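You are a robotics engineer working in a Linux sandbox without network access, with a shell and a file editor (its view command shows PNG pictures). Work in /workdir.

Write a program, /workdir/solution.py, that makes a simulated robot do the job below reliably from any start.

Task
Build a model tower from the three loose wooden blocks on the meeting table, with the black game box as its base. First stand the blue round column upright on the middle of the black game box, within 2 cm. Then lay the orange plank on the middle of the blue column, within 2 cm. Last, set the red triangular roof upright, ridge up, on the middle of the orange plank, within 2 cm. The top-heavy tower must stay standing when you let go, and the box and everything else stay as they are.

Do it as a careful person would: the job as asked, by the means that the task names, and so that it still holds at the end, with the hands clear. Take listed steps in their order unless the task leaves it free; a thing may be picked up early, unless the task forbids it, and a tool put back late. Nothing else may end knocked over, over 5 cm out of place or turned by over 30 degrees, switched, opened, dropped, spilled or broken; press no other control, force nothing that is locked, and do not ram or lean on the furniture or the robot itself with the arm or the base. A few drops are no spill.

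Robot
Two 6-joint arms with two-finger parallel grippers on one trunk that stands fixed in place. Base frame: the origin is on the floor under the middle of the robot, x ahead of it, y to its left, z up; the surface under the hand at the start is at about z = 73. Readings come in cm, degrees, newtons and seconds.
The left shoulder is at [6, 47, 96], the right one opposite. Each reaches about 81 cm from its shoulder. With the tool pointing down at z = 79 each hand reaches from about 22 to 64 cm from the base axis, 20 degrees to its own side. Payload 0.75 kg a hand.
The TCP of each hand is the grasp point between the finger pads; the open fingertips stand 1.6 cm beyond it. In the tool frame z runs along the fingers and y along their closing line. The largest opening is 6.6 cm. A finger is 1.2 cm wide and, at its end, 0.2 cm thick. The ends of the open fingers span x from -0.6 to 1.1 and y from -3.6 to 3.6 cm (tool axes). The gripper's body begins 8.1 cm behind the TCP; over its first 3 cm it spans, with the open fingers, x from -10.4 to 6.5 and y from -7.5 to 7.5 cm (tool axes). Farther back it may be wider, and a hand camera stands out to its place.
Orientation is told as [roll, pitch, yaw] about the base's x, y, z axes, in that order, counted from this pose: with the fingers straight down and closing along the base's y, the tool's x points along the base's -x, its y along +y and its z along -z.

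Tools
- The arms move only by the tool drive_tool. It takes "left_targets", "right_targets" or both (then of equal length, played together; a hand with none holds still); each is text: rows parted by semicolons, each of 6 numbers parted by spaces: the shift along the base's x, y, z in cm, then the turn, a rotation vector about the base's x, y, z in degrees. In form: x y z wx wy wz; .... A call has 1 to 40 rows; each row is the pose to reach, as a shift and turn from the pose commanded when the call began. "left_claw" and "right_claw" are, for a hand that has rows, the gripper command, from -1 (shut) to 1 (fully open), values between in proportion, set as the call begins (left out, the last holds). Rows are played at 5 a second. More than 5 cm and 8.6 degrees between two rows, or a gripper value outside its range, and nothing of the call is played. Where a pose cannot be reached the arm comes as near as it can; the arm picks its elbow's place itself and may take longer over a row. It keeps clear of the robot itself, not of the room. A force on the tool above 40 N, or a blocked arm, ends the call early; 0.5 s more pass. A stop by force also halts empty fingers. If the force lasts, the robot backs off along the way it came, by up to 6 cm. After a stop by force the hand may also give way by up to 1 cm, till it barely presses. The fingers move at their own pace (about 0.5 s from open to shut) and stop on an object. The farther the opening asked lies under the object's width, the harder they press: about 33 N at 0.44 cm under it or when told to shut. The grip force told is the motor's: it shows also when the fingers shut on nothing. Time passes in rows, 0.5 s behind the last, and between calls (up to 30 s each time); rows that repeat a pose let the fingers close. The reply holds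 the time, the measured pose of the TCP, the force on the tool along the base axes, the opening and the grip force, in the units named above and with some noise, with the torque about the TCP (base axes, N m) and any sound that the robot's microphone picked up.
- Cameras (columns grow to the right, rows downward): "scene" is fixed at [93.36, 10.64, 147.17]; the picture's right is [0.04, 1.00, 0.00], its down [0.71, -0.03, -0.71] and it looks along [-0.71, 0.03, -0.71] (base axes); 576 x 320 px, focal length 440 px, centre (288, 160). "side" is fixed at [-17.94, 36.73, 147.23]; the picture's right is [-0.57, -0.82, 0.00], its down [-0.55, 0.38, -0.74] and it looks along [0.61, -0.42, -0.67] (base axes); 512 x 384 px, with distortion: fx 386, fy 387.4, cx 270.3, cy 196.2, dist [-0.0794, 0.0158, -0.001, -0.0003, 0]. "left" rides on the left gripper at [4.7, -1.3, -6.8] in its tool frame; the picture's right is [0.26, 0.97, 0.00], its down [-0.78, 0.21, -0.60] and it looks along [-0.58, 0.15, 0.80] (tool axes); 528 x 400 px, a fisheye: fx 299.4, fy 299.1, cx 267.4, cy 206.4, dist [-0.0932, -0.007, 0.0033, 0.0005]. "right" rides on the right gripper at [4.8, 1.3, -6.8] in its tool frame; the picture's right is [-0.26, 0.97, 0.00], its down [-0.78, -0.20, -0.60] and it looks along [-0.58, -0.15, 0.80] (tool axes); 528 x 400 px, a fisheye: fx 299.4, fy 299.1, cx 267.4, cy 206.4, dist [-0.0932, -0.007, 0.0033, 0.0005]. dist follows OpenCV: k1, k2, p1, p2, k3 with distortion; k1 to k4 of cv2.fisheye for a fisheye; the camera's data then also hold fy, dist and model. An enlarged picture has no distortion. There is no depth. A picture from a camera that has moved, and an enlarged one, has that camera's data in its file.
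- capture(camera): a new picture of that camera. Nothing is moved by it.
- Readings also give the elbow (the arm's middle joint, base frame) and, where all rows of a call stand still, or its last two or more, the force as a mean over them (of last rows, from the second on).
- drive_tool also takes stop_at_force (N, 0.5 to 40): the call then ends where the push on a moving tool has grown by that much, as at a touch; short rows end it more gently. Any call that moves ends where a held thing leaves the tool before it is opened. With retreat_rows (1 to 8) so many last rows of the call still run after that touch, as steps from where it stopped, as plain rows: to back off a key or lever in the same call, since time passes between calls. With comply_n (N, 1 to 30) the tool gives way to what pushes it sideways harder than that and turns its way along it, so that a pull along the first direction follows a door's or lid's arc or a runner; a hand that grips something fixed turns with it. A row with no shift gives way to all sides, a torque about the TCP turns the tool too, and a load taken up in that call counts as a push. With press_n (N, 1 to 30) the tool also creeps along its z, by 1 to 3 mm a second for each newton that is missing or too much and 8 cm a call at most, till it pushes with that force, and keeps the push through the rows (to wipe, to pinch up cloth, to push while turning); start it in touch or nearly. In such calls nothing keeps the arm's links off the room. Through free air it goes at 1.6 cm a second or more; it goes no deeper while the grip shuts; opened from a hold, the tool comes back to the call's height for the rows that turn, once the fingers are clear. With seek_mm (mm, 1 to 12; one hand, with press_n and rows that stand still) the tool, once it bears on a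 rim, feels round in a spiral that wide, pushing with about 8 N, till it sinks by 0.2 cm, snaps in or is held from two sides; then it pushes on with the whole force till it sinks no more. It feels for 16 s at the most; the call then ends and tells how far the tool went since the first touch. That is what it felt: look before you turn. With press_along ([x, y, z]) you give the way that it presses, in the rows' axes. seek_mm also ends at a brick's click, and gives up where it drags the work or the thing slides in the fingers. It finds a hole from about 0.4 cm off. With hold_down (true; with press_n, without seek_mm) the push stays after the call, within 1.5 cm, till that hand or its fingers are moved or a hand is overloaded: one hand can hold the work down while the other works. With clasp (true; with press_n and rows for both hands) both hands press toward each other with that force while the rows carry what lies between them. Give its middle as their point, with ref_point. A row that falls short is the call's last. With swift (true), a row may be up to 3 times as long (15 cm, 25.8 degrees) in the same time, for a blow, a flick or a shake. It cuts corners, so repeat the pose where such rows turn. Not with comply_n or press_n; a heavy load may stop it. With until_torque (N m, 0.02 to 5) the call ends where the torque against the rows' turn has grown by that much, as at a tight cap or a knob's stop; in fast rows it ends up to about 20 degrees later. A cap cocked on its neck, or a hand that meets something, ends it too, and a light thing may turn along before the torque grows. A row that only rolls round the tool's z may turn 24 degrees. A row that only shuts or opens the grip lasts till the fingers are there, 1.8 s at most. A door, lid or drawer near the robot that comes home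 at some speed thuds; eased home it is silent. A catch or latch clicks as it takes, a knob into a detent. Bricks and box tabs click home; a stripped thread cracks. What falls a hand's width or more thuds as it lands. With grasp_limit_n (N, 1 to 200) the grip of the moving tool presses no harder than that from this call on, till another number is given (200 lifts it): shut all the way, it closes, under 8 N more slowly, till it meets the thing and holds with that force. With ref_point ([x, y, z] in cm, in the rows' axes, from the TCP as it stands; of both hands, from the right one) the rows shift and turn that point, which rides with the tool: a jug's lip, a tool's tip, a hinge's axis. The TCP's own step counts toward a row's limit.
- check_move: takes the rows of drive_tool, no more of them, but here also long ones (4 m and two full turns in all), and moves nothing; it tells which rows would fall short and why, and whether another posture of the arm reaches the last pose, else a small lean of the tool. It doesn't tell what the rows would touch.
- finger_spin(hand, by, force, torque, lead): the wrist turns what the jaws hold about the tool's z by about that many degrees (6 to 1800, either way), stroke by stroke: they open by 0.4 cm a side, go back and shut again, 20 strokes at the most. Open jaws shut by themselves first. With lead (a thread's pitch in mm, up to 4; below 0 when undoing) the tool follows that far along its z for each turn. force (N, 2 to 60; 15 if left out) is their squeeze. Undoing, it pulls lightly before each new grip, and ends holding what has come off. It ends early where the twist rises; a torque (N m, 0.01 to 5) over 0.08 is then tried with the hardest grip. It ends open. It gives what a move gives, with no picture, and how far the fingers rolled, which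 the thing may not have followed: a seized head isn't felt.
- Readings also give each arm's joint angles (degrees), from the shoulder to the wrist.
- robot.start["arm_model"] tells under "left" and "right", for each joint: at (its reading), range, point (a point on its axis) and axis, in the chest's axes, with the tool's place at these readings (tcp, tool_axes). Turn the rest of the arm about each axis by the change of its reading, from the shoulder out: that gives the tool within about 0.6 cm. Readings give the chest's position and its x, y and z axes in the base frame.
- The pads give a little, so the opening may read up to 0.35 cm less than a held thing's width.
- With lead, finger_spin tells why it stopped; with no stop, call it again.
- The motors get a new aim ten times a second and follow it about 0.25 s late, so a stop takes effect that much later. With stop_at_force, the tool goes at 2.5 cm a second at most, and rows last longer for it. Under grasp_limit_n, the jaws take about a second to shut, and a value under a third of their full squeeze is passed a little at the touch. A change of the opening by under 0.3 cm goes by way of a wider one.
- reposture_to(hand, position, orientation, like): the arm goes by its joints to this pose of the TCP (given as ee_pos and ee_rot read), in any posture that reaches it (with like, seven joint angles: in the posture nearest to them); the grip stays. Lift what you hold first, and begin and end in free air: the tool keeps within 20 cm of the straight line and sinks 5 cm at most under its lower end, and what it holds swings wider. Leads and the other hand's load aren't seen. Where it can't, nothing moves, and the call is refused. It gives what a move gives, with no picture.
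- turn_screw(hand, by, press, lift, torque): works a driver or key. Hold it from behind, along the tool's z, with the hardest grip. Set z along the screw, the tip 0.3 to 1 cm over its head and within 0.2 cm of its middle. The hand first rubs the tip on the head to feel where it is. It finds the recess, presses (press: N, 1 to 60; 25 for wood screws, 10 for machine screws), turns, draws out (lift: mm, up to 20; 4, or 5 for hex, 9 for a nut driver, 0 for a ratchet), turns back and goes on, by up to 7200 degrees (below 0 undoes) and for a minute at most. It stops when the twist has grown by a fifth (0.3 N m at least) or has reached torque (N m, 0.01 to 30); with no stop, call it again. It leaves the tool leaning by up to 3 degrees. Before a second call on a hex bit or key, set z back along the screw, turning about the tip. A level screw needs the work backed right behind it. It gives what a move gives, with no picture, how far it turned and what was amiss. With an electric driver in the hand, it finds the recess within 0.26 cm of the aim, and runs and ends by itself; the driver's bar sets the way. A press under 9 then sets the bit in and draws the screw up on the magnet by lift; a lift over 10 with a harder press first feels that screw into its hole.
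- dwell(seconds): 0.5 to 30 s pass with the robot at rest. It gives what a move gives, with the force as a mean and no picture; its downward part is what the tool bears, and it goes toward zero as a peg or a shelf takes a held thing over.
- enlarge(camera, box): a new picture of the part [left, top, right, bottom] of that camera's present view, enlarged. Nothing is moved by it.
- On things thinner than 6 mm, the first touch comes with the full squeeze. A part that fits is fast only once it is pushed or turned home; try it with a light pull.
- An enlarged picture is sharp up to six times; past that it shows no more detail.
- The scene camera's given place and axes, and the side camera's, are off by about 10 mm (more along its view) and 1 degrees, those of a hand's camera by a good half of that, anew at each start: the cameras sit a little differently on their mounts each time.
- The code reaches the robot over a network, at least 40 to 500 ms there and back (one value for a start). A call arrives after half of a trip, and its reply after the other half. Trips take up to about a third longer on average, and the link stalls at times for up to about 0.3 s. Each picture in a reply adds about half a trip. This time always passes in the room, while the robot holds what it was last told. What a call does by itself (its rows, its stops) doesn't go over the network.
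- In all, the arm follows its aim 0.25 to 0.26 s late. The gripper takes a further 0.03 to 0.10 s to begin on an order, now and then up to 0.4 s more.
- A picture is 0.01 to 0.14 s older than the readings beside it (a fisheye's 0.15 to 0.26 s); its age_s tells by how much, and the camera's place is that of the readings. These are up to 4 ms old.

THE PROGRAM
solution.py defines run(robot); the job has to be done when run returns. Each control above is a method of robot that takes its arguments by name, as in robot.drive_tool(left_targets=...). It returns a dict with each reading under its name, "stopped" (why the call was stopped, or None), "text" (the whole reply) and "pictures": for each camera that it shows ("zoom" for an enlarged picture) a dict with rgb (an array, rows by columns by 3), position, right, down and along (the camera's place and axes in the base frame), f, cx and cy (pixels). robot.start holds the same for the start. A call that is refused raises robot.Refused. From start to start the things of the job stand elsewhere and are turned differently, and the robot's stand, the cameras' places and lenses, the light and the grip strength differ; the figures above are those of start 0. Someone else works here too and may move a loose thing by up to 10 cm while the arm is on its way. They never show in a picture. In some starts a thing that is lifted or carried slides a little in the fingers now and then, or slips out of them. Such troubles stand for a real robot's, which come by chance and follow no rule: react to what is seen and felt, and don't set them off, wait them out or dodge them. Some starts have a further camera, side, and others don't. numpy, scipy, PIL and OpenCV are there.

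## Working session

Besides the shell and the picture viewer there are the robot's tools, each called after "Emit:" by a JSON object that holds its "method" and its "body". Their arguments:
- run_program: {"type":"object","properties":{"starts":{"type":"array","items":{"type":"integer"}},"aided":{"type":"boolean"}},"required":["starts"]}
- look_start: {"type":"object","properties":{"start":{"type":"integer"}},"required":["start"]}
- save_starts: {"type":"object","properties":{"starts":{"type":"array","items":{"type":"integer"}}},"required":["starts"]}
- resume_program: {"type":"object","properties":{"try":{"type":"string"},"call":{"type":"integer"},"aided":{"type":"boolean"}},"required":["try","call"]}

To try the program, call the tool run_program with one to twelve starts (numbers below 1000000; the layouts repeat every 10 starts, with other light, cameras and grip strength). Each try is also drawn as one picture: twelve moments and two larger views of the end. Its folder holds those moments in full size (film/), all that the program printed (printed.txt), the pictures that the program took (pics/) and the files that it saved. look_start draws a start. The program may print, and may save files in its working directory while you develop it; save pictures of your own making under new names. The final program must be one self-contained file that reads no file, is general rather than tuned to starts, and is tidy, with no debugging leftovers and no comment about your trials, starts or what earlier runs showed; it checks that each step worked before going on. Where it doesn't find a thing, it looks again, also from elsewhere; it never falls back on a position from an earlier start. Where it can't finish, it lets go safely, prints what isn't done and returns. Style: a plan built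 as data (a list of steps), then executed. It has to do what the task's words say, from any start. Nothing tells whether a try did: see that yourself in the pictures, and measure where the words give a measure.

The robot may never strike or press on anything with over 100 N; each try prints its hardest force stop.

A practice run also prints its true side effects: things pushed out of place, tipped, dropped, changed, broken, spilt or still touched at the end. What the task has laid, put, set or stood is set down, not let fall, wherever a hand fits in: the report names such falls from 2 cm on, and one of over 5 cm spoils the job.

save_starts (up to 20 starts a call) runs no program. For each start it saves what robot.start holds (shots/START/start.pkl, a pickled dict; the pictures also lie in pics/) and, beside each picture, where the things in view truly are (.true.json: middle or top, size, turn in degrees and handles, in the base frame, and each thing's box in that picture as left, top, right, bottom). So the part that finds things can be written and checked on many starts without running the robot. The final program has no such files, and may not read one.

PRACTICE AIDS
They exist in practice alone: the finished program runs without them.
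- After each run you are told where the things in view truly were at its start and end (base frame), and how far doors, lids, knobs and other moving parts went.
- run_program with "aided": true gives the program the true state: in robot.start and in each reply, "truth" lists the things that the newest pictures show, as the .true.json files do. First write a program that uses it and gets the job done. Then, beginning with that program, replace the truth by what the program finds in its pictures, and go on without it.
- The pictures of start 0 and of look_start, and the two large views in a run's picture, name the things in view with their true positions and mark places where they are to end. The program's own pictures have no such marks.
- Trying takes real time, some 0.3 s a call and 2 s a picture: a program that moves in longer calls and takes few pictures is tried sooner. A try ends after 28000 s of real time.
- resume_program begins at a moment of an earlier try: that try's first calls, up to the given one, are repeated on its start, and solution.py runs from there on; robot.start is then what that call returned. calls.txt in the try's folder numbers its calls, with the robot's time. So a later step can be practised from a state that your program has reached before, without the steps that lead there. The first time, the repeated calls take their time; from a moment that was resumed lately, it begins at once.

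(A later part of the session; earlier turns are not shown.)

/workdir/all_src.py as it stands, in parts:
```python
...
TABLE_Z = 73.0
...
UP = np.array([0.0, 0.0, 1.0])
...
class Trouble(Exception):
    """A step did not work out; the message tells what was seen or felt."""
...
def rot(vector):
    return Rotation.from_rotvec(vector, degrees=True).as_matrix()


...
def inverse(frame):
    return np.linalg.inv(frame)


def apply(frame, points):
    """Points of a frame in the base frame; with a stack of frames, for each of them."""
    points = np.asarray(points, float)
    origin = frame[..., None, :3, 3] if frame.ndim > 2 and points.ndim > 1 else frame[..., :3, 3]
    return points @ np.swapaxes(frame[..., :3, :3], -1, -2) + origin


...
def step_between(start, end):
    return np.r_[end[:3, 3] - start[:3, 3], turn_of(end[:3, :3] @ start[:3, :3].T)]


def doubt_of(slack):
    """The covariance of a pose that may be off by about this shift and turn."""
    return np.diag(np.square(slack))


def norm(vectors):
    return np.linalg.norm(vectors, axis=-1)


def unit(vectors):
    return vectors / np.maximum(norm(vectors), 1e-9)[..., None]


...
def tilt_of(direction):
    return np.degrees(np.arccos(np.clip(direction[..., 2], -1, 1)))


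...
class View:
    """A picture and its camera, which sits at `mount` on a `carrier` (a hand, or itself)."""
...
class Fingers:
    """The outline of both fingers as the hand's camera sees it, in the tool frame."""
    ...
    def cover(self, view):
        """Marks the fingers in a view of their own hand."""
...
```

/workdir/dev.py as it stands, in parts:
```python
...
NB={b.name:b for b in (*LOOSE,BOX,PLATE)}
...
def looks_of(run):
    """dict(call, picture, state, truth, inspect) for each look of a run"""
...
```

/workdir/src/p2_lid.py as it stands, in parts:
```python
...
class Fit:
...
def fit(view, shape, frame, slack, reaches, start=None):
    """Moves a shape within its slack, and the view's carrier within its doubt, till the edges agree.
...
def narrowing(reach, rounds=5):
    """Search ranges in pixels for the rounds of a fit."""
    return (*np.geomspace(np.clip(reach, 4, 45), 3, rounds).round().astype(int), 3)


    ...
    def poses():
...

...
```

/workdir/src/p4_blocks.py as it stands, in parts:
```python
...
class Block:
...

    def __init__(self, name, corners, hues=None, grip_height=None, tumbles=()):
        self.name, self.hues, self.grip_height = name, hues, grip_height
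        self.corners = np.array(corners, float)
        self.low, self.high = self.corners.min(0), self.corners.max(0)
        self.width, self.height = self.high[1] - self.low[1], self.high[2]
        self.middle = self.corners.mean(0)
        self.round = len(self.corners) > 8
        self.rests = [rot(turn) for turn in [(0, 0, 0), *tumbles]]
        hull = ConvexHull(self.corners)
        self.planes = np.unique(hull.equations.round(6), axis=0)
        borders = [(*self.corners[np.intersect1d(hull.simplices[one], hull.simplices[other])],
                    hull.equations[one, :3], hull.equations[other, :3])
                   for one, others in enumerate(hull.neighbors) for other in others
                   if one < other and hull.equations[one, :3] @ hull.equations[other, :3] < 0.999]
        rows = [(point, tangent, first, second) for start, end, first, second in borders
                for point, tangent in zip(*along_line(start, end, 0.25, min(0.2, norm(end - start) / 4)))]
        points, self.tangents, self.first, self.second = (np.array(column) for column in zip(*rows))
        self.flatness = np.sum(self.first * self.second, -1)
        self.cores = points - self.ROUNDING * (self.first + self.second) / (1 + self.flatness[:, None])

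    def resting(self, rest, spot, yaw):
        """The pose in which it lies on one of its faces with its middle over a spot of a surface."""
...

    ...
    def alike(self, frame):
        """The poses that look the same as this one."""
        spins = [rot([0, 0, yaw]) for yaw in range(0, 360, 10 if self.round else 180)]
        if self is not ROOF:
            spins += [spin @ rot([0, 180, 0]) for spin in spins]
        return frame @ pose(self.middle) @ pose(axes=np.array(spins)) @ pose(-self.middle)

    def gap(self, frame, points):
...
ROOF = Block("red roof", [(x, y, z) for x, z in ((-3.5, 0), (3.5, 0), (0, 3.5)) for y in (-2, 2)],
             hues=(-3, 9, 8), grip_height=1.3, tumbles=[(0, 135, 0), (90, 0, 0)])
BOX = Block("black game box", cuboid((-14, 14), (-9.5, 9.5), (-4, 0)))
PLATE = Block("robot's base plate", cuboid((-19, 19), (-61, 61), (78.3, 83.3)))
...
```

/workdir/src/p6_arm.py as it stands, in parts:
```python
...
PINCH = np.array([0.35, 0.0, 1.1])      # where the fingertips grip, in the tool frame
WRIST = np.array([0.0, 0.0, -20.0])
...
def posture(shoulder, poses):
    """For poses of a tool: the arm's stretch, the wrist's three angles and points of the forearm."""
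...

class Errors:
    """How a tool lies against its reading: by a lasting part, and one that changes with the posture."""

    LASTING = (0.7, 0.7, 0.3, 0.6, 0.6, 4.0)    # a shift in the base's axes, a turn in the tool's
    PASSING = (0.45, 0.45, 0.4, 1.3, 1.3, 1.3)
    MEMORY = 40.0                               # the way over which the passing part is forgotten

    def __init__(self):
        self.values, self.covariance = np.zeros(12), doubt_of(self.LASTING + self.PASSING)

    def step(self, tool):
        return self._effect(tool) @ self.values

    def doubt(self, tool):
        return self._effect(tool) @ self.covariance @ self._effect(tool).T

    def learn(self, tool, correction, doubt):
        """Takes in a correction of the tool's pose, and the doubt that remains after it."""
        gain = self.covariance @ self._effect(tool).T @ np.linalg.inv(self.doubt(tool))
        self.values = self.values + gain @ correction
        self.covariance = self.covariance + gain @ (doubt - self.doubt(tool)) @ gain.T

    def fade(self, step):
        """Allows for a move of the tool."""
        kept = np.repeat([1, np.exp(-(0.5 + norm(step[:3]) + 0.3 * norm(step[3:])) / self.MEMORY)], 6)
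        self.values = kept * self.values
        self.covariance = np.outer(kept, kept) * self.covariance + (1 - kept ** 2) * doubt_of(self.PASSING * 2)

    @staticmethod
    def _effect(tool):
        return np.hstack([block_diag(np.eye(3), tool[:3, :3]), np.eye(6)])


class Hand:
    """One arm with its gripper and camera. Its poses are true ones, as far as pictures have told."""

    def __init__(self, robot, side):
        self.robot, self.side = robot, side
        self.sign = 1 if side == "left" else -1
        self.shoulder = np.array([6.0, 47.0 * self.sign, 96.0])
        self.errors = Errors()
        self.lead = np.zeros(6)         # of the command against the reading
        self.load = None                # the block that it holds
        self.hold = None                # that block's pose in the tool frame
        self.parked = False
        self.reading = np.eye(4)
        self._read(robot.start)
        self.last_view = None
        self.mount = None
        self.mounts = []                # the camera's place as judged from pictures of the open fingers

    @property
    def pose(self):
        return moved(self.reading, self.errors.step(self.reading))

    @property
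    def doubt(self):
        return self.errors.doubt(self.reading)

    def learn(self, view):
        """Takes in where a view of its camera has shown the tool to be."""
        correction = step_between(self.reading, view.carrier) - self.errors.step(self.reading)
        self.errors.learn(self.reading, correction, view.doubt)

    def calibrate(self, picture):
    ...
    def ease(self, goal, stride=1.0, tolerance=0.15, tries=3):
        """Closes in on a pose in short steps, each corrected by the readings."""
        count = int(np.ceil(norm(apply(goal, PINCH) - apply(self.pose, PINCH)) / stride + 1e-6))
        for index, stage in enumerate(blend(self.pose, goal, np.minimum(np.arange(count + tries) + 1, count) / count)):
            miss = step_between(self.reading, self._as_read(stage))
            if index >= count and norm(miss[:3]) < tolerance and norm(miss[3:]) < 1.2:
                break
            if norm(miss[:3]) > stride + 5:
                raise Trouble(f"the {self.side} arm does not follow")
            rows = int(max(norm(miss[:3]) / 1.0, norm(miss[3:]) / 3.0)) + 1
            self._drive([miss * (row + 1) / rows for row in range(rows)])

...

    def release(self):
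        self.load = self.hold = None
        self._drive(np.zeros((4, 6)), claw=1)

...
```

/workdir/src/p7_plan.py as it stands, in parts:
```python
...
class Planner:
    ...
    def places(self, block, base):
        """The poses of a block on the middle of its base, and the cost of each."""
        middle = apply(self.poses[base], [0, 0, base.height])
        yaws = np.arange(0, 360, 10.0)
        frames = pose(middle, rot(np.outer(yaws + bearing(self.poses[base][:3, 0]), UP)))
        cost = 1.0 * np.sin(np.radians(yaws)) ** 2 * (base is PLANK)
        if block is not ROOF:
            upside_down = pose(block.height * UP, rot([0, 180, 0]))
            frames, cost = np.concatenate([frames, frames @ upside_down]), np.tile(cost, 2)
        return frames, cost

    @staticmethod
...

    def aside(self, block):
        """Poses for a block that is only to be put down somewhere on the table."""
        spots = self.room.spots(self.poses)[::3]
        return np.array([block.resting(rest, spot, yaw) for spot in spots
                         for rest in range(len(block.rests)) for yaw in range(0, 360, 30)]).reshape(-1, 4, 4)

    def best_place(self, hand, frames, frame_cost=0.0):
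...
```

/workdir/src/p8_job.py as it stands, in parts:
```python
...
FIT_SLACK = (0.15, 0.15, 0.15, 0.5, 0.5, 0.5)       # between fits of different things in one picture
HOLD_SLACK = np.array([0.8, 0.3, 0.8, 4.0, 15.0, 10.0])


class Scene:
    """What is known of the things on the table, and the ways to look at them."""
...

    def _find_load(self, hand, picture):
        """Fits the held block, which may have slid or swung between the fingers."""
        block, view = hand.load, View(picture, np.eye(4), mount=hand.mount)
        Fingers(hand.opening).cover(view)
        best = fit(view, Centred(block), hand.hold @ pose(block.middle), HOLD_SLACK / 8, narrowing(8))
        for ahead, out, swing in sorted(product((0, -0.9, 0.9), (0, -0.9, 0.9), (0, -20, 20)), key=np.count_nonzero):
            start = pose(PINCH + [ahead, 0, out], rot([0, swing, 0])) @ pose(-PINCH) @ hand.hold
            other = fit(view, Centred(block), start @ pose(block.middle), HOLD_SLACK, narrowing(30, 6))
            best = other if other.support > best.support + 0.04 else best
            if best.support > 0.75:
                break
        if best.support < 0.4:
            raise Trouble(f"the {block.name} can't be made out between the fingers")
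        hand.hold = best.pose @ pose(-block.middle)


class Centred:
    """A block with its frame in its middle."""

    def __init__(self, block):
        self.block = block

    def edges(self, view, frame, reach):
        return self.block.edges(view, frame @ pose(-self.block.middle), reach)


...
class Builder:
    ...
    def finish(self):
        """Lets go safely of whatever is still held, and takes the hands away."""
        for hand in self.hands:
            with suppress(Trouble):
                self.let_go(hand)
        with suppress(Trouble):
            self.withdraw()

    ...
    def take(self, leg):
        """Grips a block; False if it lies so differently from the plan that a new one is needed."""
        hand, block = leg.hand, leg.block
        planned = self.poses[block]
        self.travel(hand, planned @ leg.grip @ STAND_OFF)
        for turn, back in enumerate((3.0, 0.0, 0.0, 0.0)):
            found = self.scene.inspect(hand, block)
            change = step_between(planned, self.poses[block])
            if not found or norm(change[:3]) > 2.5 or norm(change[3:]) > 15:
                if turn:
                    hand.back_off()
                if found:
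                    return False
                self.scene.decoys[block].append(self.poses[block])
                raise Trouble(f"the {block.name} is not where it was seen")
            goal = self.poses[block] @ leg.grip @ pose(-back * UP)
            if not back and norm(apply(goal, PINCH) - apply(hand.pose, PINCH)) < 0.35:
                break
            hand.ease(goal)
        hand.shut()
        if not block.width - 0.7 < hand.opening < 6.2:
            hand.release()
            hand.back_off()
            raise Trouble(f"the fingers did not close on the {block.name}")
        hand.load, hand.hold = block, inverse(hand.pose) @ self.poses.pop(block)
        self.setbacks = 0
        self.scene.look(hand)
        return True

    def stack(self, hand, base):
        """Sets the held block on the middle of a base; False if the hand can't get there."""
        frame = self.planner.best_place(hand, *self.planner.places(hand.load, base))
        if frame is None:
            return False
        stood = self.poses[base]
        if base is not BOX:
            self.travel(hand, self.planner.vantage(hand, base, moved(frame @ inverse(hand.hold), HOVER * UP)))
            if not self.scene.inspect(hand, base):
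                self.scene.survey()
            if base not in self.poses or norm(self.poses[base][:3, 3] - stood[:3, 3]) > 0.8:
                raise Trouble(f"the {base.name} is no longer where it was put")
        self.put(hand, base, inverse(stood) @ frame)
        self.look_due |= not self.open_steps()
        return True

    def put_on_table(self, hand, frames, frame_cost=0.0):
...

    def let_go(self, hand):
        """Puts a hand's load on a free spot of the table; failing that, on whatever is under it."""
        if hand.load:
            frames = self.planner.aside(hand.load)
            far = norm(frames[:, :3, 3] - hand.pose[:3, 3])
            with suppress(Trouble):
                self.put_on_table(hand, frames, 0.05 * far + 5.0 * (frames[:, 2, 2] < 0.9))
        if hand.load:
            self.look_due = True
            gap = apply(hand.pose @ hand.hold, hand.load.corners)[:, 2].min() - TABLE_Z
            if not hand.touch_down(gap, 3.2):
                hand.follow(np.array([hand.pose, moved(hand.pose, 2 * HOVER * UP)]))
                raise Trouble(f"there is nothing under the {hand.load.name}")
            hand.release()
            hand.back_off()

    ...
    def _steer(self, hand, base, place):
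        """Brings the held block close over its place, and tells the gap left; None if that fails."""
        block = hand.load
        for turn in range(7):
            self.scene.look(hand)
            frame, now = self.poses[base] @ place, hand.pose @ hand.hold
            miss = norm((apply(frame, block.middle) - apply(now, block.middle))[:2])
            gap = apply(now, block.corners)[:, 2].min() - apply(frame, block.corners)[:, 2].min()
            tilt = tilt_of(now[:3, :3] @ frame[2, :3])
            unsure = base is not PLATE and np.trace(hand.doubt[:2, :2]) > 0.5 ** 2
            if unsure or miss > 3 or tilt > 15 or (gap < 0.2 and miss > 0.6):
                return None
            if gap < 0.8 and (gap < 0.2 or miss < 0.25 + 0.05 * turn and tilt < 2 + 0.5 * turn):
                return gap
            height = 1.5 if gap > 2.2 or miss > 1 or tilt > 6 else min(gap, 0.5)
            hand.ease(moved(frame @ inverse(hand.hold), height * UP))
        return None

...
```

```bash
cd /workdir && python - <<'E'
def sub(path, old, new, count=1):
    s=open(path).read(); assert s.count(old)==1,(path,old,s.count(old)); open(path,'w').write(s.replace(old,new))
p='src/p6_arm.py'
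s=open(p).read()
a=s.index('class Errors:'); b=s.index('class Hand:')
s=s[:a]+'''class Errors:
    """How a tool lies against its reading: by a lasting part, and one that changes with the posture."""

    LASTING = (0.6, 0.6, 0.3, 2.0, 2.3, 1.2, 4.0)   # a shift; turns about the arm's axes and the tool's z
    PASSING = (0.4, 0.4, 0.35, 1.1, 1.1, 1.1)
    MEMORY = 40.0                                   # the way over which the passing part is forgotten

    def __init__(self, shoulder):
        self.shoulder = shoulder
        self.unknown = doubt_of(self.LASTING + self.PASSING)
        self.values, self.covariance = np.zeros(len(self.unknown)), self.unknown

    def step(self, tool):
        return self._effect(tool) @ self.values

    def doubt(self, tool):
        return self._effect(tool) @ self.covariance @ self._effect(tool).T

    def learn(self, tool, correction, doubt):
        """Takes in a correction of the tool's pose, and the doubt that remains after it."""
        gain = self.covariance @ self._effect(tool).T @ np.linalg.inv(self.doubt(tool))
        self.values = self.values + gain @ correction
        self.covariance = self.covariance + gain @ (doubt - self.doubt(tool)) @ gain.T

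    def fade(self, step):
        """Allows for a move of the tool."""
        way = 0.5 + norm(step[:3]) + 0.3 * norm(step[3:])
        kept = np.repeat([1, np.exp(-way / self.MEMORY)], [len(self.LASTING), len(self.PASSING)])
        self.values = kept * self.values
        self.covariance = np.outer(kept, kept) * self.covariance + (1 - kept ** 2) * self.unknown

    def _effect(self, tool):
        ahead = unit((apply(tool, WRIST) - self.shoulder) * [1, 1, 0])
        axes = np.array([ahead, np.cross(UP, ahead), UP, tool[:3, 2]])
        turns = np.hstack([np.radians(np.cross(axes, 12 * tool[:3, 2])), axes])
        return np.hstack([np.eye(6, 3), turns.T, np.eye(6)])


'''+s[b:]
s=s.replace('self.errors = Errors()','self.errors = Errors(self.shoulder)')
s=s.replace('''    def release(self):''','''    def take_up(self, block, frame):
        """Notes that it holds a block that lay in this pose; the fingers have squared and centred it."""
        hold = inverse(self.pose) @ frame
        across = hold[:3, 1] * np.sign(hold[1, 1] or 1)
        turn = unit(np.cross(across, [0, 1, 0])) * np.degrees(np.arccos(min(across[1], 1)))
        middle = apply(hold, block.middle) * [1, 0, 1]
        self.load, self.hold = block, pose(middle, rot(turn) @ hold[:3, :3]) @ pose(-block.middle)

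    def release(self):''')
open(p,'w').write(s)
p='src/p8_job.py'
sub(p,'''        hand.load, hand.hold = block, inverse(hand.pose) @ self.poses.pop(block)
''','''        hand.take_up(block, self.poses.pop(block))
''')
E
cat > t_load.py <<'E'
from dev import *
for run in sys.argv[1:]:
    print(run); prev=None
    for L in looks_of(run):
        st=L['st']
        if not st['load']: prev=None; continue
        block=NB[st['load']]; view=View(L['pic'],np.eye(4),mount=st['mount']); Fingers(st['opening']).cover(view)
        hold=st['hold'] if prev is None else prev
        def d(r):
            s=step_between(hold@pose(block.middle),r.pose); 
            if block.round: s[3:]-=hold[:3,2]*(s[3:]@hold[:3,2])
            return f'{r.support:.2f} ({r.found:.0f}) {s[:3].round(1)} {s[3:].round()}'
        t=fit(view,Centred(block),hold@pose(block.middle),HOLD_SLACK/8,narrowing(8)); o=[]
        for ahead,out,swing in sorted(product((0,-.9,.9),(0,-.9,.9),(0,-20,20,-40,40)),key=np.count_nonzero):
            start=pose(PINCH+[ahead,0,out],rot([0,swing,0]))@pose(-PINCH)@hold
            o.append(fit(view,Centred(block),start@pose(block.middle),HOLD_SLACK,narrowing(30,6)))
        far=[r for r in o if norm(r.pose[:3,3]-t.pose[:3,3])>.4 or tilt_of(r.pose[:3,:3].T@t.pose[:3,2])>6]
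        print(L['call'],block.name[-6:],'tight',d(t),'| wide',d(o[0]),'| far',d(max(far,key=lambda r:r.support)) if far else '')
        prev=(o[0] if o[0].support>t.support+.04 else t).pose@pose(-block.middle)
E
export OMP_NUM_THREADS=1; (python t_load.py 006_start0 > a.txt 2>&1 &  python t_load.py 006_start1 > b.txt 2>&1; wait); cat a.txt b.txt
```

```text
006_start0
21 column tight 0.53 (38) [-0.   0.  -0.1] [ 0. -0. -0.] | wide 0.69 (50) [-0.1  0.2  0. ] [-0. -1.  0.] | far 0.68 (48) [-0.2  0.2 -0.2] [-1.  8.  1.]
24 column tight 0.85 (61) [-0.  0. -0.] [ 0.  0. -0.] | wide 0.92 (66) [-0.  0. -0.] [ 0.  1. -0.] | far 0.74 (53) [-0.2 -0.  -0. ] [-1. 12.  0.]
32 column tight 0.87 (63) [ 0. -0.  0.] [-0. -0.  0.] | wide 0.89 (64) [-0.  0. -0.] [ 0.  1. -0.] | far 0.82 (58) [ 0.2 -0.1 -0.1] [-3. -9.  1.]
38 column tight 0.87 (63) [0. 0. 0.] [-0. -0.  0.] | wide 0.79 (57) [0. 0. 0.] [-0. -1.  0.] | far 0.76 (54) [-0.1  0.  -0.1] [ 2.  7. -1.]
68  plank tight 0.84 (76) [ 0.  0. -0.] [-0. -0.  0.] | wide 0.98 (89) [ 0.  -0.1 -0. ] [ 0. -0.  0.] | far 0.79 (69) [ 0.1 -0.  -1.1] [ -0. -27.  -0.]
71  plank tight 0.68 (62) [0. 0. 0.] [ 0. -0.  0.] | wide 0.72 (64) [ 0.1  0.2 -0.5] [-0.  1. -0.] | far 0.86 (77) [0.  0.1 0.4] [-2.  2. -1.]
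74  plank tight 0.78 (71) [-0.  0.  0.] [ 0. -0.  0.] | wide 0.93 (85) [-0.  -0.   0.3] [-0.  1. -0.] | far 0.80 (70) [0.1 0.  0.5] [-0.  7. -0.]
81  plank tight 0.92 (84) [ 0. -0. -0.] [-0. -0.  0.] | wide 0.91 (83) [ 0.  0. -0.] [-0. -0.  0.] | far 0.73 (70) [-0.1  0.  -0.4] [-0. -8. -0.]
87  plank tight 0.87 (79) [-0. -0.  0.] [-0.  0.  0.] | wide 0.87 (79) [-0. -0.  0.] [-0.  0.  0.] | far 0.73 (62) [-0.   0.  -1.4] [  0. -38.  -0.]
117 d roof tight 0.84 (77) [0. 0. 0.] [-0. -1. -0.] | wide 0.91 (84) [ 0.1  0.1 -0. ] [-0. -1. -0.] | far 0.82 (73) [-0.   0.  -0.5] [1. 9. 0.]
121 d roof tight 0.97 (89) [ 0. -0.  0.] [ 0. -1. -0.] | wide 0.95 (87) [ 0.   0.  -0.1] [-1.  1. -2.] | far 0.87 (79) [-0.1 -0.  -0.3] [ 2.  6. -0.]
124 d roof tight 0.93 (86) [0. 0. 0.] [ 0. -0. -0.] | wide 0.93 (86) [0. 0. 0.] [-0. -0. -1.] | far 0.74 (68) [ 0.5 -0.   0.1] [ -0. -10.  -0.]
131 d roof tight 0.86 (79) [-0.  0.  0.] [-0.  0. -0.] | wide 0.96 (88) [-0. -0. -0.] [-0.  1.  0.] | far 0.87 (79) [-0.1 -0.1 -0.4] [1. 8. 0.]
135 d roof tight 0.93 (85) [-0. -0. -0.] [ 0. -0. -0.] | wide 0.92 (84) [ 0.   0.  -0.1] [-0.  0. -2.] | far 0.86 (78) [-0.1  0.  -0.3] [ 1.  7. -2.]
006_start1
22 column tight 0.61 (44) [-0.  0. -0.] [-0.  0.  0.] | wide 0.57 (41) [-0.   0.1  0. ] [-1. -0.  1.] | far 0.65 (47) [-0.3  0.1  0.3] [-1. -1.  1.]
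25 column tight 0.87 (62) [-0.  0.  0.] [-0. -0.  0.] | wide 0.84 (61) [-0.  0.  0.] [-1. -0.  0.] | far 0.85 (49) [-0.3  0.1  0.3] [ 1. 16. -1.]
33 column tight 0.73 (53) [-0.  0.  0.] [ 0. -0. -0.] | wide 0.74 (54) [-0.  0.  0.] [-0. -0.  0.] | far 0.73 (42) [-0.2  0.1  0.3] [ 0. 16. -0.]
37 column tight 0.64 (46) [ 0.  0. -0.] [ 0.  0. -0.] | wide 0.64 (46) [ 0.  0. -0.] [-0.  0.  0.] | far 0.64 (37) [-0.1  0.   0.1] [ 1. 14. -1.]
67  plank tight 0.77 (60) [-0.1 -0.  -0. ] [-0. -1. -0.] | wide 0.96 (75) [-0.1 -0.1  0.1] [ 1. -2.  1.] | far 0.82 (33) [ 0.9 -0.1  0.6] [-1. 19. -0.]
70  plank tight 0.87 (68) [ 0.  0. -0.] [ 0.  0. -0.] | wide 0.72 (57) [-0.  -0.1 -0.2] [-1. -2. -1.] | far 0.82 (45) [ 1.5 -0.   0.5] [-1. 23. -0.]
73  plank tight 0.85 (57) [-0.  0. -0.] [ 0. -0. -0.] | wide 0.77 (60) [-0.1 -0.1 -0.3] [-1. -3. -1.] | far 0.89 (48) [ 1.  -0.1  1.5] [-1. 23. -1.]
77  plank tight 0.94 (74) [ 0. -0.  0.] [-0.  1. -0.] | wide 0.94 (73) [ 0.1 -0.  -0.1] [ 1.  1. -1.] | far 0.75 (30) [1. 0. 0.] [ 1. 20. -4.]
86  plank tight 0.92 (72) [-0. -0.  0.] [0. 0. 0.] | wide 0.92 (72) [-0. -0.  0.] [0. 0. 0.] | far 0.75 (30) [ 1.  -0.   0.6] [-0. 22.  1.]
90  plank tight 0.91 (71) [ 0. -0. -0.] [0. 0. 0.] | wide 0.91 (71) [ 0. -0. -0.] [0. 0. 0.] | far 0.72 (57) [ 0.3 -0.  -0.3] [-1. -0. -1.]
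124  plank tight 0.77 (72) [-0.  0. -0.] [-0. -0. -0.] | wide 0.94 (87) [ 0.2  0.2 -0.3] [-1.  0. -0.] | far 0.94 (87) [ 0.2  0.2 -0.3] [-1.  0. -0.]
128  plank tight 0.93 (87) [ 0. -0. -0.] [-0. -1.  0.] | wide 0.94 (88) [ 0.1 -0.  -0. ] [-0. -0. -0.] | far 0.82 (33) [ 0.6 -0.   1.2] [ 0. 40. -1.]
131  plank tight 0.97 (91) [ 0. -0.  0.] [-0.  0. -0.] | wide 0.98 (91) [ 0. -0.  0.] [-0.  0.  0.] | far 0.82 (33) [ 0.8 -0.1 -0.2] [-1. 41. -2.]
137  plank tight 0.94 (88) [-0.  0.  0.] [-0. -0.  0.] | wide 0.95 (88) [-0.  0.  0.] [-0. -0.  0.] | far 0.88 (35) [ 0.6 -0.   1.1] [-0. 41. -1.]
140  plank tight 0.95 (89) [-0. -0.  0.] [-0. -0.  0.] | wide 0.95 (89) [-0. -0.  0.] [-0. -0.  0.] | far 0.82 (33) [ 0.6 -0.1  0.3] [-0. 39. -1.]
173 d roof tight 0.83 (77) [0. 0. 0.] [-0. -0.  0.] | wide 0.91 (85) [ 0.2  0.  -0.1] [-0. -1. -1.] | far 0.88 (80) [-0.   0.  -0.5] [-0.  9. -1.]
179 d roof tight 0.92 (85) [-0.  0.  0.] [-0. -0.  0.] | wide 0.92 (86) [-0.1 -0.  -0. ] [-0.  1.  0.] | far 0.86 (79) [-0.2 -0.  -0.4] [-0. 10.  0.]
184 d roof tight 0.92 (86) [-0.  0.  0.] [-0. -0.  0.] | wide 0.97 (90) [-0.  0.  0.] [-1.  1. -0.] | far 0.86 (78) [-0.2 -0.  -0.4] [ 0.  9. -0.]
187 d roof tight 0.95 (88) [ 0.  0. -0.] [-0. -0.  0.] | wide 0.96 (89) [ 0.  0. -0.] [-0. -0.  0.] | far 0.86 (79) [-0.2 -0.  -0.3] [-2.  8.  1.]
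193 d roof tight 0.91 (85) [-0. -0. -0.] [-0.  0.  0.] | wide 0.98 (91) [ 0. -0.  0.] [ 0. -1. -0.] | far 0.82 (74) [-0.2 -0.  -0.4] [ 1.  9. -0.]
199 d roof tight 0.92 (86) [-0. -0. -0.] [-0.  0.  0.] | wide 0.92 (86) [-0. -0. -0.] [0. 0. 0.] | far 0.81 (74) [-0.2 -0.  -0.4] [ 1.  9. -0.]
```

```bash
cd /workdir && python - <<'E'
def sub(path, old, new, count=1):
    s=open(path).read(); assert s.count(old)==1,(path,old,s.count(old)); open(path,'w').write(s.replace(old,new))
p='src/p8_job.py'
s=open(p).read()
a=s.index('    def _find_load'); b=s.index('class Centred:')
s=s[:a]+'''    def _find_load(self, hand, picture):
        """Fits the held block, which may have slid or swung between the fingers."""
        block, view = hand.load, View(picture, np.eye(4), mount=hand.mount)
        Fingers(hand.opening).cover(view)
        believed = hand.hold @ pose(block.middle)

        def merit(result):
            change = step_between(believed, result.pose)
            return (result.found - 0.3 * (result.sought - result.found)
                    - min(8, 8 * norm(change[:3]) + 0.5 * norm(change[3:])))

        best = fit(view, Centred(block), believed, HOLD_SLACK / 8, narrowing(8))
        for ahead, out, swing in SLIPS:
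            start = pose(PINCH + [ahead, 0, out], rot([0, swing, 0])) @ pose(-PINCH) @ believed
            best = max(best, fit(view, Centred(block), start, HOLD_SLACK, narrowing(30, 6)), key=merit)
            if best.support > 0.85:
                break
        if best.support < 0.4:
            raise Trouble(f"the {block.name} can't be made out between the fingers")
        hand.hold = best.pose @ pose(-block.middle)


'''+s[b:]
s=s.replace('''HOLD_SLACK = np.array([0.8, 0.3, 0.8, 4.0, 15.0, 10.0])
''','''HOLD_SLACK = np.array([0.8, 0.3, 0.8, 4.0, 15.0, 10.0])
# how a held block may have slid along the tool's x and z and swung about its y, the least first
SLIPS = sorted(product((0, -0.9, 0.9), (0, -0.9, 0.9), (0, -20, 20, -40, 40)), key=np.count_nonzero)
''')
open(p,'w').write(s)
sub(p,'''            if base not in self.poses or norm(self.poses[base][:3, 3] - stood[:3, 3]) > 0.8:
                raise Trouble(f"the {base.name} is no longer where it was put")
''','''            if base not in self.poses or norm((self.poses[base] - stood)[:3, 3]) > 0.5 + hand.play:
                raise Trouble(f"the {base.name} is no longer where it was put")
            self.poses[base] = stood
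''')
sub(p,'''            unsure = base is not PLATE and np.trace(hand.doubt[:2, :2]) > 0.5 ** 2
''','''            unsure = base is not PLATE and hand.play > 0.5
''')
sub(p,'''            if gap < 0.8 and (gap''','''            if gap < 0.9 and (gap''')
sub(p,'min(gap, 0.5)','min(gap, 0.6)')
p='src/p6_arm.py'
sub(p,'''    def learn(self, view):''','''    @property
    def play(self):
        """How far the tool may lie beside where it is believed to."""
        return np.sqrt(np.trace(self.doubt[:2, :2]))

    def learn(self, view):''')
sub(p,'''            if index >= count and norm(miss[:3]) < tolerance and norm(miss[3:]) < 1.2:
                break
''','''            if index >= count and (miss[2] > 0.3 or norm(miss[:3]) < tolerance and norm(miss[3:]) < 1.2):
                break
''')
sub(p,'"""Closes in on a pose in short steps, each corrected by the readings."""','"""Closes in on a pose in short steps, each corrected by the readings, unless it has sunk past it."""')
p='src/p7_plan.py'
sub(p,'''        if block is not ROOF:
            upside_down = pose(block.height * UP, rot([0, 180, 0]))
            frames, cost = np.concatenate([frames, frames @ upside_down]), np.tile(cost, 2)
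        return frames, cost
''','''        return (frames @ block.flips[:, None]).reshape(-1, 4, 4), np.tile(cost, len(block.flips))
''')
sub(p,'''        """Poses for a block that is only to be put down somewhere on the table."""
        spots = self.room.spots(self.poses)[::3]
        return np.array([block.resting(rest, spot, yaw) for spot in spots
                         for rest in range(len(block.rests)) for yaw in range(0, 360, 30)]).reshape(-1, 4, 4)
''','''        """Steady poses for a block that is only to be put down on the table, and the cost of each."""
        frames = np.array([block.resting(rest, spot, yaw) for spot in self.room.spots(self.poses)[::3]
                           for rest in range(len(block.rests)) for yaw in range(0, 360, 30)]).reshape(-1, 4, 4)
        frames = frames[apply(frames, block.middle)[:, 2] < TABLE_Z + 3]
        cost = 0.05 * norm(frames[:, :2, 3] - near[:2]) + 5.0 * (frames[:, 2, 2] < 0.9)
        return (frames @ block.flips[:, None]).reshape(-1, 4, 4), np.tile(cost, len(block.flips))
''')
sub(p,'def aside(self, block):','def aside(self, block, near):')
p='src/p8_job.py'
sub(p,'''            frames = self.planner.aside(hand.load)
            far = norm(frames[:, :3, 3] - hand.pose[:3, 3])
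            with suppress(Trouble):
                self.put_on_table(hand, frames, 0.05 * far + 5.0 * (frames[:, 2, 2] < 0.9))
''','''            with suppress(Trouble):
                self.put_on_table(hand, *self.planner.aside(hand.load, hand.pose[:3, 3]))
''')
p='src/p4_blocks.py'
sub(p,'''        self.rests = [rot(turn) for turn in [(0, 0, 0), *tumbles]]
''','''        self.rests = [rot(turn) for turn in [(0, 0, 0), *tumbles]]
        self.flips = np.array([np.eye(4), pose(self.height * UP, rot([0, 180, 0]))][:1 if ridged else 2])
''')
sub(p,'tumbles=()):','tumbles=(), ridged=False):')
sub(p,'''        spins = [rot([0, 0, yaw]) for yaw in range(0, 360, 10 if self.round else 180)]
        if self is not ROOF:
            spins += [spin @ rot([0, 180, 0]) for spin in spins]
        return frame @ pose(self.middle) @ pose(axes=np.array(spins)) @ pose(-self.middle)
''','''        spins = pose(axes=rot(np.outer(range(0, 360, 10 if self.round else 180), UP)))
        return (frame @ spins @ self.flips[:, None]).reshape(-1, 4, 4)
''')
sub(p,'tumbles=[(0, 135, 0), (90, 0, 0)])','tumbles=[(0, 135, 0), (90, 0, 0)], ridged=True)')
E
./mk.sh
```

```text
1681 solution.py
```

Emit:
{"method": "run_program", "body": {"starts": [2,3,4,5], "aided": true}}

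```text
start 2: the program ran to its end; ended at 255 s after 189 calls; force stops 0; side effects: none; picture: runs/007_start2/film.png
truly, at the start (base frame, cm): toy column middle [52.5, 4.0, 75.5], turned -135.0 degrees; game box middle [49.5, -12.0, 75.0], turned 132.0 degrees; toy plank middle [55.2, 13.2, 74.0], turned -135.0 degrees; toy roof middle [28.8, -15.8, 74.7], turned -135.0 degrees
truly, at the end (base frame, cm): toy column middle [49.4, -12.3, 79.5], turned -119.0 degrees; game box middle [49.5, -12.0, 75.0], turned 132.0 degrees; toy plank middle [49.3, -12.2, 83.0], turned 82.0 degrees; toy roof middle [49.3, -12.2, 85.7], turned 80.0 degrees; torn carton front flap middle [51.2, 58.0, 96.6], turned to 100.0 degrees (shut 0.0, open 130.0)
truly, parts that move: torn carton front flap turns from 0 (shut) to 130 (open) degrees: 100 at the start, 100 to 100 on the way, 100 at the end
.05] tilt 0.0/0
147      eased, miss [ 0.01 -0.01  0.15  0.05 -0.09  0.07]
149    look r lid 32/32 32/32 32/32. roll 2.2 off [-0.1  0.5 -0. ] [ 0.1 -1.7  0.3] sd 0.37 
149      inspect red roof True credit 0.88 shown 1.00 pinch [0.82 0.01 4.  ] err [-0.21  0.11  0.05] tilt 0.0/0
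152      eased, miss [ 0.03  0.06  0.11  0.4  -0.05 -0.1 ]
154    look r lid  roll 2.2 off [-0.1  0.5 -0.1] [ 0.3 -1.7  0.3] sd 0.44 
154      inspect red roof True credit 0.89 shown 1.00 pinch [-0.07  0.01  1.24] err [-0.22  0.07  0.05] tilt 0.0/0
155    shut 3.87
157    look r lid  roll 2.2 off [-0.1  0.5 -0. ] [ 0.3 -1.7  0.3] sd 0.45 load [np.float64(0.86), np.float64(0.9)] w 3.87 mid [0.28 0.06 1.04] err [-0.14  0.12  0.12] tilt 0.7/0
157   place [ 49.2 -11.8  85.1] yaw -98 lean -16 d 52.5 q [ 14.  61. 126.]
157   vantage [-9.32 -1.79  0.  ]
157   route r worst 0.4 top 89
161    look r lid 149/161 149/161 148/161. roll 1.5 off [-0.1  0.3  0. ] [-0.1 -1.1 -0.3] sd 0.29 load [np.float64(0.62), np.float64(0.93)] w 3.87 mid [0.16 0.11 1.45] err [-0.11  0.07  0.1 ] tilt 1.5/2
161      inspect orange plank True credit 0.96 shown 0.93 pinch [ 3.61 -9.44  7.65] err [-0.08  0.06 -0.  ] tilt 0.0/0
161   route r worst 0.4 top 90
164    look r lid 213/225 213/225 213/225. roll 1.7 off [-0.1  0.4  0.1] [ 0.1 -1.1 -0.2] sd 0.29 load [np.float64(0.81), np.float64(0.92)] w 3.87 mid [0.14 0.04 1.59] err [-0.07  0.03 -0.  ] tilt 3.0/2
169      eased, miss [ 0.01  0.08 -0.05  0.02 -0.   -0.33]
171    look r lid 206/209 206/209 207/210. roll 1.6 off [-0.1  0.5  0.1] [ 0.  -0.9 -0.2] sd 0.21 load [np.float64(0.96), np.float64(0.93)] w 3.87 mid [0.14 0.04 1.6 ] err [0.01 0.08 0.01] tilt 0.2/1
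173      eased, miss [-0.05  0.09  0.07 -0.05  0.06  0.24]
175    look r lid 190/203 190/203 190/203. roll 1.6 off [-0.1  0.5  0.1] [-0.1 -0.8 -0.2] sd 0.18 load [np.float64(0.86), np.float64(0.86)] w 3.87 mid [0.13 0.04 1.6 ] err [0.02 0.1  0.01] tilt 0.3/1
178    touch_down True gap 0.44 moved [-0.    0.02 -0.46  0.08 -0.31 -0.18]
182    look r lid 239/252 239/252 242/255. roll 1.8 off [-0.   0.5  0.1] [-0.2 -1.  -0.2] sd 0.29 
182      inspect red roof True credit 0.96 shown 1.00 pinch [ 1.33 -0.31  9.61] err [-0.05  0.1   0.05] tilt 0.0/0
182   PUT [0.25, 0.13, 0.05]
182   route r worst 0.5 top 101
189 survey {'me box': ([49.6, -11.7, 77.0], 133, 0), 'column': ([49.4, -11.9, 77.0], -117, 0), ' plank': ([49.3, -11.9, 82.0], -97, 0), 'd roof': ([49.3, -11.9, 84.0], -98, 0)} cpu 38
189 cpu 38 extra pics None

start 3: the program ran to its end; ended at 433 s after 296 calls; force stops 0; side effects: none; picture: runs/007_start3/film.png
truly, at the start (base frame, cm): toy column middle [43.9, 34.0, 75.5], turned 121.0 degrees; game box middle [51.3, 0.1, 75.0], turned -31.0 degrees; toy plank middle [59.9, 18.7, 74.0], turned -135.0 degrees; toy roof middle [25.0, -10.3, 74.7], turned -135.0 degrees; torn carton front flap middle [54.8, 61.5, 96.6], turned to 100.0 degrees (shut 0.0, open 130.0); bag of wetsuits middle [72.7, 52.0, 91.3], turned -118.0 degrees; torn carton middle [72.7, 52.0, 83.0], turned -118.0 degrees
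truly, at the end (base frame, cm): toy column middle [51.2, 0.2, 79.5], turned 27.0 degrees; game box middle [51.3, 0.1, 75.0], turned -31.0 degrees; toy plank middle [51.3, 0.2, 83.0], turned 121.0 degrees; toy roof middle [51.6, 0.6, 85.7], turned -47.0 degrees; torn carton front flap middle [54.8, 61.5, 96.6], turned to 100.0 degrees (shut 0.0, open 130.0)
truly, parts that move: torn carton front flap turns from 0 (shut) to 130 (open) degrees: 100 at the start, 100 to 100 on the way, 100 at the end
inch [ 5.53 -0.15  9.58] err [-0.11 -0.07  0.05] tilt 0.0/0
256      eased, miss [ 0.04 -0.01  0.11 -0.24  0.07  0.43]
258    look l lid  roll 1.3 off [-0.2  0.4  0.4] [-1.   1.5 -0.4] sd 0.44 
258      inspect red roof True credit 0.95 shown 1.00 pinch [ 1.41 -0.06  3.74] err [-0.13 -0.01  0.05] tilt 0.0/0
262      eased, miss [ 0.05  0.04  0.09 -0.1  -0.14  0.31]
264    look l lid  roll 1.3 off [-0.2  0.4  0.3] [-0.9  1.5 -0.4] sd 0.48 
264      inspect red roof True credit 1.00 shown 1.00 pinch [ 0.07 -0.04  1.23] err [-0.23 -0.08  0.05] tilt 0.0/0
265    shut 3.89
267    look l lid  roll 1.4 off [-0.2  0.4  0.3] [-1.1  1.5 -0.4] sd 0.47 load [np.float64(1.0), np.float64(0.97)] w 3.89 mid [0.25 0.   1.18] err [-0.34 -0.05 -0.05] tilt 0.3/0
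267   place [50.9  0.6 85.2] yaw -48 lean 30 d 55.0 q [-2. 44.  4.]
267   vantage [-8.72 -3.74  0.  ]
267   route l worst 1.4 top 89
270    look l lid 69/69 69/69 68/70. roll 1.0 off [-0.2  0.6 -0. ] [ 0.1  1.3 -0.5] sd 0.30 load [np.float64(0.38), np.float64(0.97)] w 3.89 mid [ 0.57 -0.02  1.51] err [-0.09 -0.1   0.17] tilt 1.1/4
270      inspect orange plank True credit 0.98 shown 1.00 pinch [-1.99 -9.57  6.41] err [ 0.21 -0.06 -0.  ] tilt 0.0/0
270   route l worst 1.1 top 90
273    look l lid 52/52 52/52 51/51. roll 1.1 off [-0.3  0.6  0. ] [-0.1  1.2 -0.5] sd 0.34 load [np.float64(0.98), np.float64(0.94)] w 3.89 mid [ 0.56 -0.02  1.52] err [-0.11 -0.12  0.11] tilt 0.5/3
279      eased, miss [ 0.08 -0.02  0.5   0.18 -0.36 -0.01]
281    look l lid 65/68 65/68 65/68. roll 1.0 off [-0.2  0.6  0. ] [ 0.1  1.2 -0.4] sd 0.26 load [np.float64(0.95), np.float64(0.98)] w 3.89 mid [0.56 0.01 1.64] err [ 0.05 -0.12  0.01] tilt 3.9/3
282      eased, miss [-0.16 -0.19  0.52 -0.86 -0.52 -0.49]
284    look l lid 64/67 64/67 64/67. roll 1.0 off [-0.1  0.7 -0. ] [ 0.2  1.2 -0.4] sd 0.24 load [np.float64(1.0), np.float64(0.94)] w 3.89 mid [ 0.57 -0.01  1.62] err [ 0.05 -0.18  0.03] tilt 1.6/2
285    touch_down True gap -0.04 moved [-0.   -0.01  0.01 -0.14 -0.01 -0.05]
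289    look l lid 128/130 128/130 128/130. roll 0.8 off [-0.2  0.6  0. ] [ 0.2  1.4 -0.4] sd 0.26 
289      inspect red roof True credit 0.99 shown 1.00 pinch [5.54 0.6  7.97] err [-0.   -0.09  0.05] tilt 0.0/0
289   PUT [0.04, 0.14, 0.4]
289   route l worst 1.2 top 101
296 survey {'me box': ([50.9, 0.4, 77.0], -30, 0), 'column': ([50.8, 0.4, 77.0], 129, 0), ' plank': ([50.9, 0.5, 82.0], -58, 0), 'd roof': ([51.2, 0.8, 84.0], 134, 0)} cpu 93
296 cpu 93 extra pics None

start 4: the program ran to its end; ended at 218 s after 170 calls; force stops 0; side effects: none; picture: runs/007_start4/film.png
truly, at the start (base frame, cm): toy column middle [46.4, 7.5, 75.5], turned 27.0 degrees; game box middle [42.2, -18.9, 75.0], turned 94.0 degrees; toy plank middle [67.3, -20.8, 74.0], turned 180.0 degrees; toy roof middle [24.4, -19.4, 74.7], turned 180.0 degrees
truly, at the end (base frame, cm): toy column middle [42.2, -18.9, 79.5], turned 92.0 degrees; game box middle [42.2, -18.9, 75.0], turned 94.0 degrees; toy plank middle [42.3, -18.9, 83.0], turned 164.0 degrees; toy roof middle [42.4, -19.2, 85.7], turned -18.0 degrees; game box middle [39.9, -66.8, 80.7], turned -81.0 degrees; game box middle [39.3, -64.3, 75.6], turned -77.0 degrees
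1.04] err [ 0.04 -0.14  0.05] tilt 0.0/0
124      eased, miss [ 0.14  0.1   0.16  0.4  -0.24 -0.1 ]
126    look r lid  roll 0.8 off [-0.7 -1.1  0.8] [-0.1  2.7  0.1] sd 0.59 
126      inspect red roof True credit 0.81 shown 1.00 pinch [ 0.93 -0.01  3.76] err [ 0.12 -0.23  0.05] tilt 0.0/0
129      eased, miss [ 0.02  0.09  0.04  0.14 -0.06  0.01]
131    look r lid  roll 0.9 off [-0.8 -1.   0.6] [-0.   2.8  0.1] sd 0.55 
131      inspect red roof True credit 0.98 shown 1.00 pinch [-0.05 -0.05  1.2 ] err [ 0.15 -0.28  0.05] tilt 0.0/0
132    shut 3.9
134    look r lid  roll 0.8 off [-0.8 -1.   0.6] [0.2 2.8 0.1] sd 0.51 load [np.float64(1.0), np.float64(1.0)] w 3.90 mid [0.46 0.   1.05] err [ 0.11 -0.32  0.08] tilt 0.3/0
134   place [ 41.5 -19.9  85.2] yaw -19 lean 23 d 41.8 q [-28.  49.  82.]
134   vantage [-4.76 -4.73  0.  ]
134   route r worst 0.5 top 89
138    look r lid 79/85 79/85 77/82. roll 1.1 off [-0.8 -1.5  0.2] [-1.4  2.5 -1. ] sd 0.35 load [np.float64(0.98), np.float64(0.98)] w 3.90 mid [ 0.52 -0.01  1.03] err [-0.11  0.12  0.18] tilt 1.9/2
138      inspect orange plank True credit 0.81 shown 1.00 pinch [-3.06 -6.36  8.81] err [ 0.13  0.13 -0.  ] tilt 0.0/0
138   route r worst 0.1 top 91
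141    look r lid 100/107 100/107 103/106. roll 1.1 off [-0.8 -1.5  0.1] [-1.2  2.3 -0.8] sd 0.34 load [np.float64(0.98), np.float64(1.0)] w 3.90 mid [0.52 0.02 1.02] err [-0.12  0.25  0.16] tilt 2.1/1
147      eased, miss [ 0.17  0.11  0.34  0.46 -0.27  0.23]
149    look r lid 139/145 139/145 139/145. roll 1.2 off [-0.8 -1.6  0. ] [-1.3  2.2 -0.8] sd 0.21 load [np.float64(1.0), np.float64(1.0)] w 3.90 mid [0.51 0.02 1.01] err [-0.11  0.15 -0.  ] tilt 0.5/1
153      eased, miss [-0.01  0.09  0.22  0.2  -0.13 -0.09]
155    look r lid 149/155 149/155 149/155. roll 1.4 off [-0.7 -1.6  0. ] [-1.4  2.1 -0.8] sd 0.17 load [np.float64(1.0), np.float64(0.97)] w 3.90 mid [0.5  0.02 1.01] err [-0.06  0.19 -0.01] tilt 0.3/1
159    touch_down True gap 0.33 moved [ 0.02  0.02 -0.32  0.19 -0.25 -0.02]
163    look r lid 253/259 253/259 251/258. roll 1.1 off [-0.8 -1.5 -0. ] [-1.2  2.2 -0.8] sd 0.22 
163      inspect red roof True credit 0.86 shown 1.00 pinch [ 4.12 -0.04  8.48] err [-0.08  0.12  0.05] tilt 0.0/0
163   PUT [0.2, 0.24, 0.22]
163   route r worst 0.1 top 101
170 survey {'me box': ([41.2, -19.9, 77.0], 93, 0), 'column': ([41.2, -19.7, 77.0], -87, 0), ' plank': ([41.4, -19.8, 82.0], -19, 0), 'd roof': ([41.3, -20.0, 84.0], 161, 0)} cpu 45
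170 cpu 45 extra pics None

start 5: the program ran to its end; ended at 233 s after 165 calls; force stops 0; side effects: none; picture: runs/007_start5/film.png
truly, at the start (base frame, cm): toy column middle [42.2, 23.0, 75.5], turned 50.0 degrees; game box middle [36.2, 6.5, 75.0], turned 127.0 degrees; toy plank middle [55.2, 18.5, 74.0], turned -135.0 degrees; toy roof middle [25.7, -17.3, 74.7], turned -135.0 degrees; torn carton front flap middle [51.2, 58.0, 96.6], turned to 100.0 degrees (shut 0.0, open 130.0); bag of wetsuits middle [69.2, 48.5, 91.3], turned -118.0 degrees; torn carton middle [69.2, 48.5, 83.0], turned -118.0 degrees
truly, at the end (base frame, cm): toy column middle [36.4, 6.4, 79.5], turned 47.0 degrees; game box middle [36.2, 6.5, 75.0], turned 127.0 degrees; toy plank middle [36.3, 6.4, 83.0], turned 158.0 degrees; toy roof middle [36.6, 6.4, 85.7], turned 17.0 degrees; torn carton front flap middle [51.2, 58.0, 96.6], turned to 100.0 degrees (shut 0.0, open 130.0)
truly, parts that move: torn carton front flap turns from 0 (shut) to 130 (open) degrees: 100 at the start, 100 to 100 on the way, 100 at the end
  0.34 11.93] err [-0.13 -0.1   0.05] tilt 0.0/0
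116      eased, miss [ 0.02  0.09 -0.1   0.15  0.15 -0.15]
118    look r lid  roll 3.5 off [-0.7 -0.2  0.1] [ 1.4  1.5 -0.8] sd 0.60 
118      inspect red roof True credit 0.77 shown 1.00 pinch [ 0.88 -0.2   4.21] err [-0.15  0.2   0.05] tilt 0.0/0
122      eased, miss [-0.05 -0.06 -0.05 -0.14  0.35  0.19]
124    look r lid  roll 3.3 off [-0.8 -0.2  0.2] [ 1.5  1.7 -0.9] sd 0.57 
124      inspect red roof True credit 0.71 shown 1.00 pinch [ 0.   -0.01  1.25] err [-0.15  0.24  0.05] tilt 0.0/0
125    shut 3.9
127    look r lid  roll 3.4 off [-0.8 -0.2  0.1] [ 1.4  1.5 -0.8] sd 0.53 load [np.float64(0.76), np.float64(0.9)] w 3.90 mid [0.47 0.02 0.89] err [-0.18  0.21  0.27] tilt 0.7/0
127   place [35.6  5.8 84.9] yaw -164 lean -21 d 55.7 q [ -18.   62. -123.]
127   vantage [ -3.2  -10.33   0.  ]
127   route r worst 0.3 top 89
131    look r lid 193/201 193/201 193/201. roll 4.6 off [-1.1 -0.6 -0. ] [0.8 1.6 0.3] sd 0.26 load [np.float64(0.96), np.float64(0.96)] w 3.90 mid [0.45 0.02 0.9 ] err [-0.27  0.07  0.15] tilt 4.2/4
131      inspect orange plank True credit 0.84 shown 1.00 pinch [  0.64 -11.92   7.6 ] err [-0.1  0.1 -0. ] tilt 0.0/0
131   route r worst 1.4 top 90
134    look r lid 176/179 176/179 176/179. roll 4.0 off [-1.  -0.4 -0.1] [1.2 1.6 0.5] sd 0.30 load [np.float64(0.99), np.float64(0.98)] w 3.90 mid [0.44 0.03 0.92] err [-0.19  0.14  0.02] tilt 2.4/3
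140      eased, miss [ 0.02  0.07  0.1  -0.23  0.29 -0.11]
142    look r lid 170/172 170/172 170/173. roll 4.4 off [-1.  -0.5 -0.1] [0.9 1.4 0.5] sd 0.21 load [np.float64(0.98), np.float64(0.95)] w 3.90 mid [0.42 0.02 0.94] err [-0.12  0.15 -0.04] tilt 0.4/1
146      eased, miss [-0.1  -0.03 -0.15 -0.29  0.17  0.03]
148    look r lid 170/172 170/172 170/172. roll 4.4 off [-1.  -0.5 -0.1] [0.9 1.4 0.5] sd 0.18 load [np.float64(0.98), np.float64(0.95)] w 3.90 mid [0.41 0.02 0.95] err [-0.14  0.13  0.02] tilt 0.2/1
154    touch_down True gap 0.66 moved [ 0.18  0.13 -0.74  0.11 -0.36 -0.11]
158    look r lid 238/241 238/241 238/241. roll 3.8 off [-1.  -0.5 -0.1] [1.2 1.7 0.5] sd 0.28 
158      inspect red roof True credit 0.84 shown 1.00 pinch [1.27 0.66 8.31] err [-0.08  0.05  0.05] tilt 0.0/0
158   PUT [0.22, 0.1, 0.26]
158   route r worst 2.4 top 101
165 survey {'me box': ([35.5, 6.0, 77.0], 128, 0), 'column': ([35.7, 5.8, 77.0], 168, 0), ' plank': ([35.6, 5.8, 82.0], -23, 0), 'd roof': ([35.9, 5.9, 84.0], -163, 0)} cpu 37
165 cpu 37 extra pics None
```

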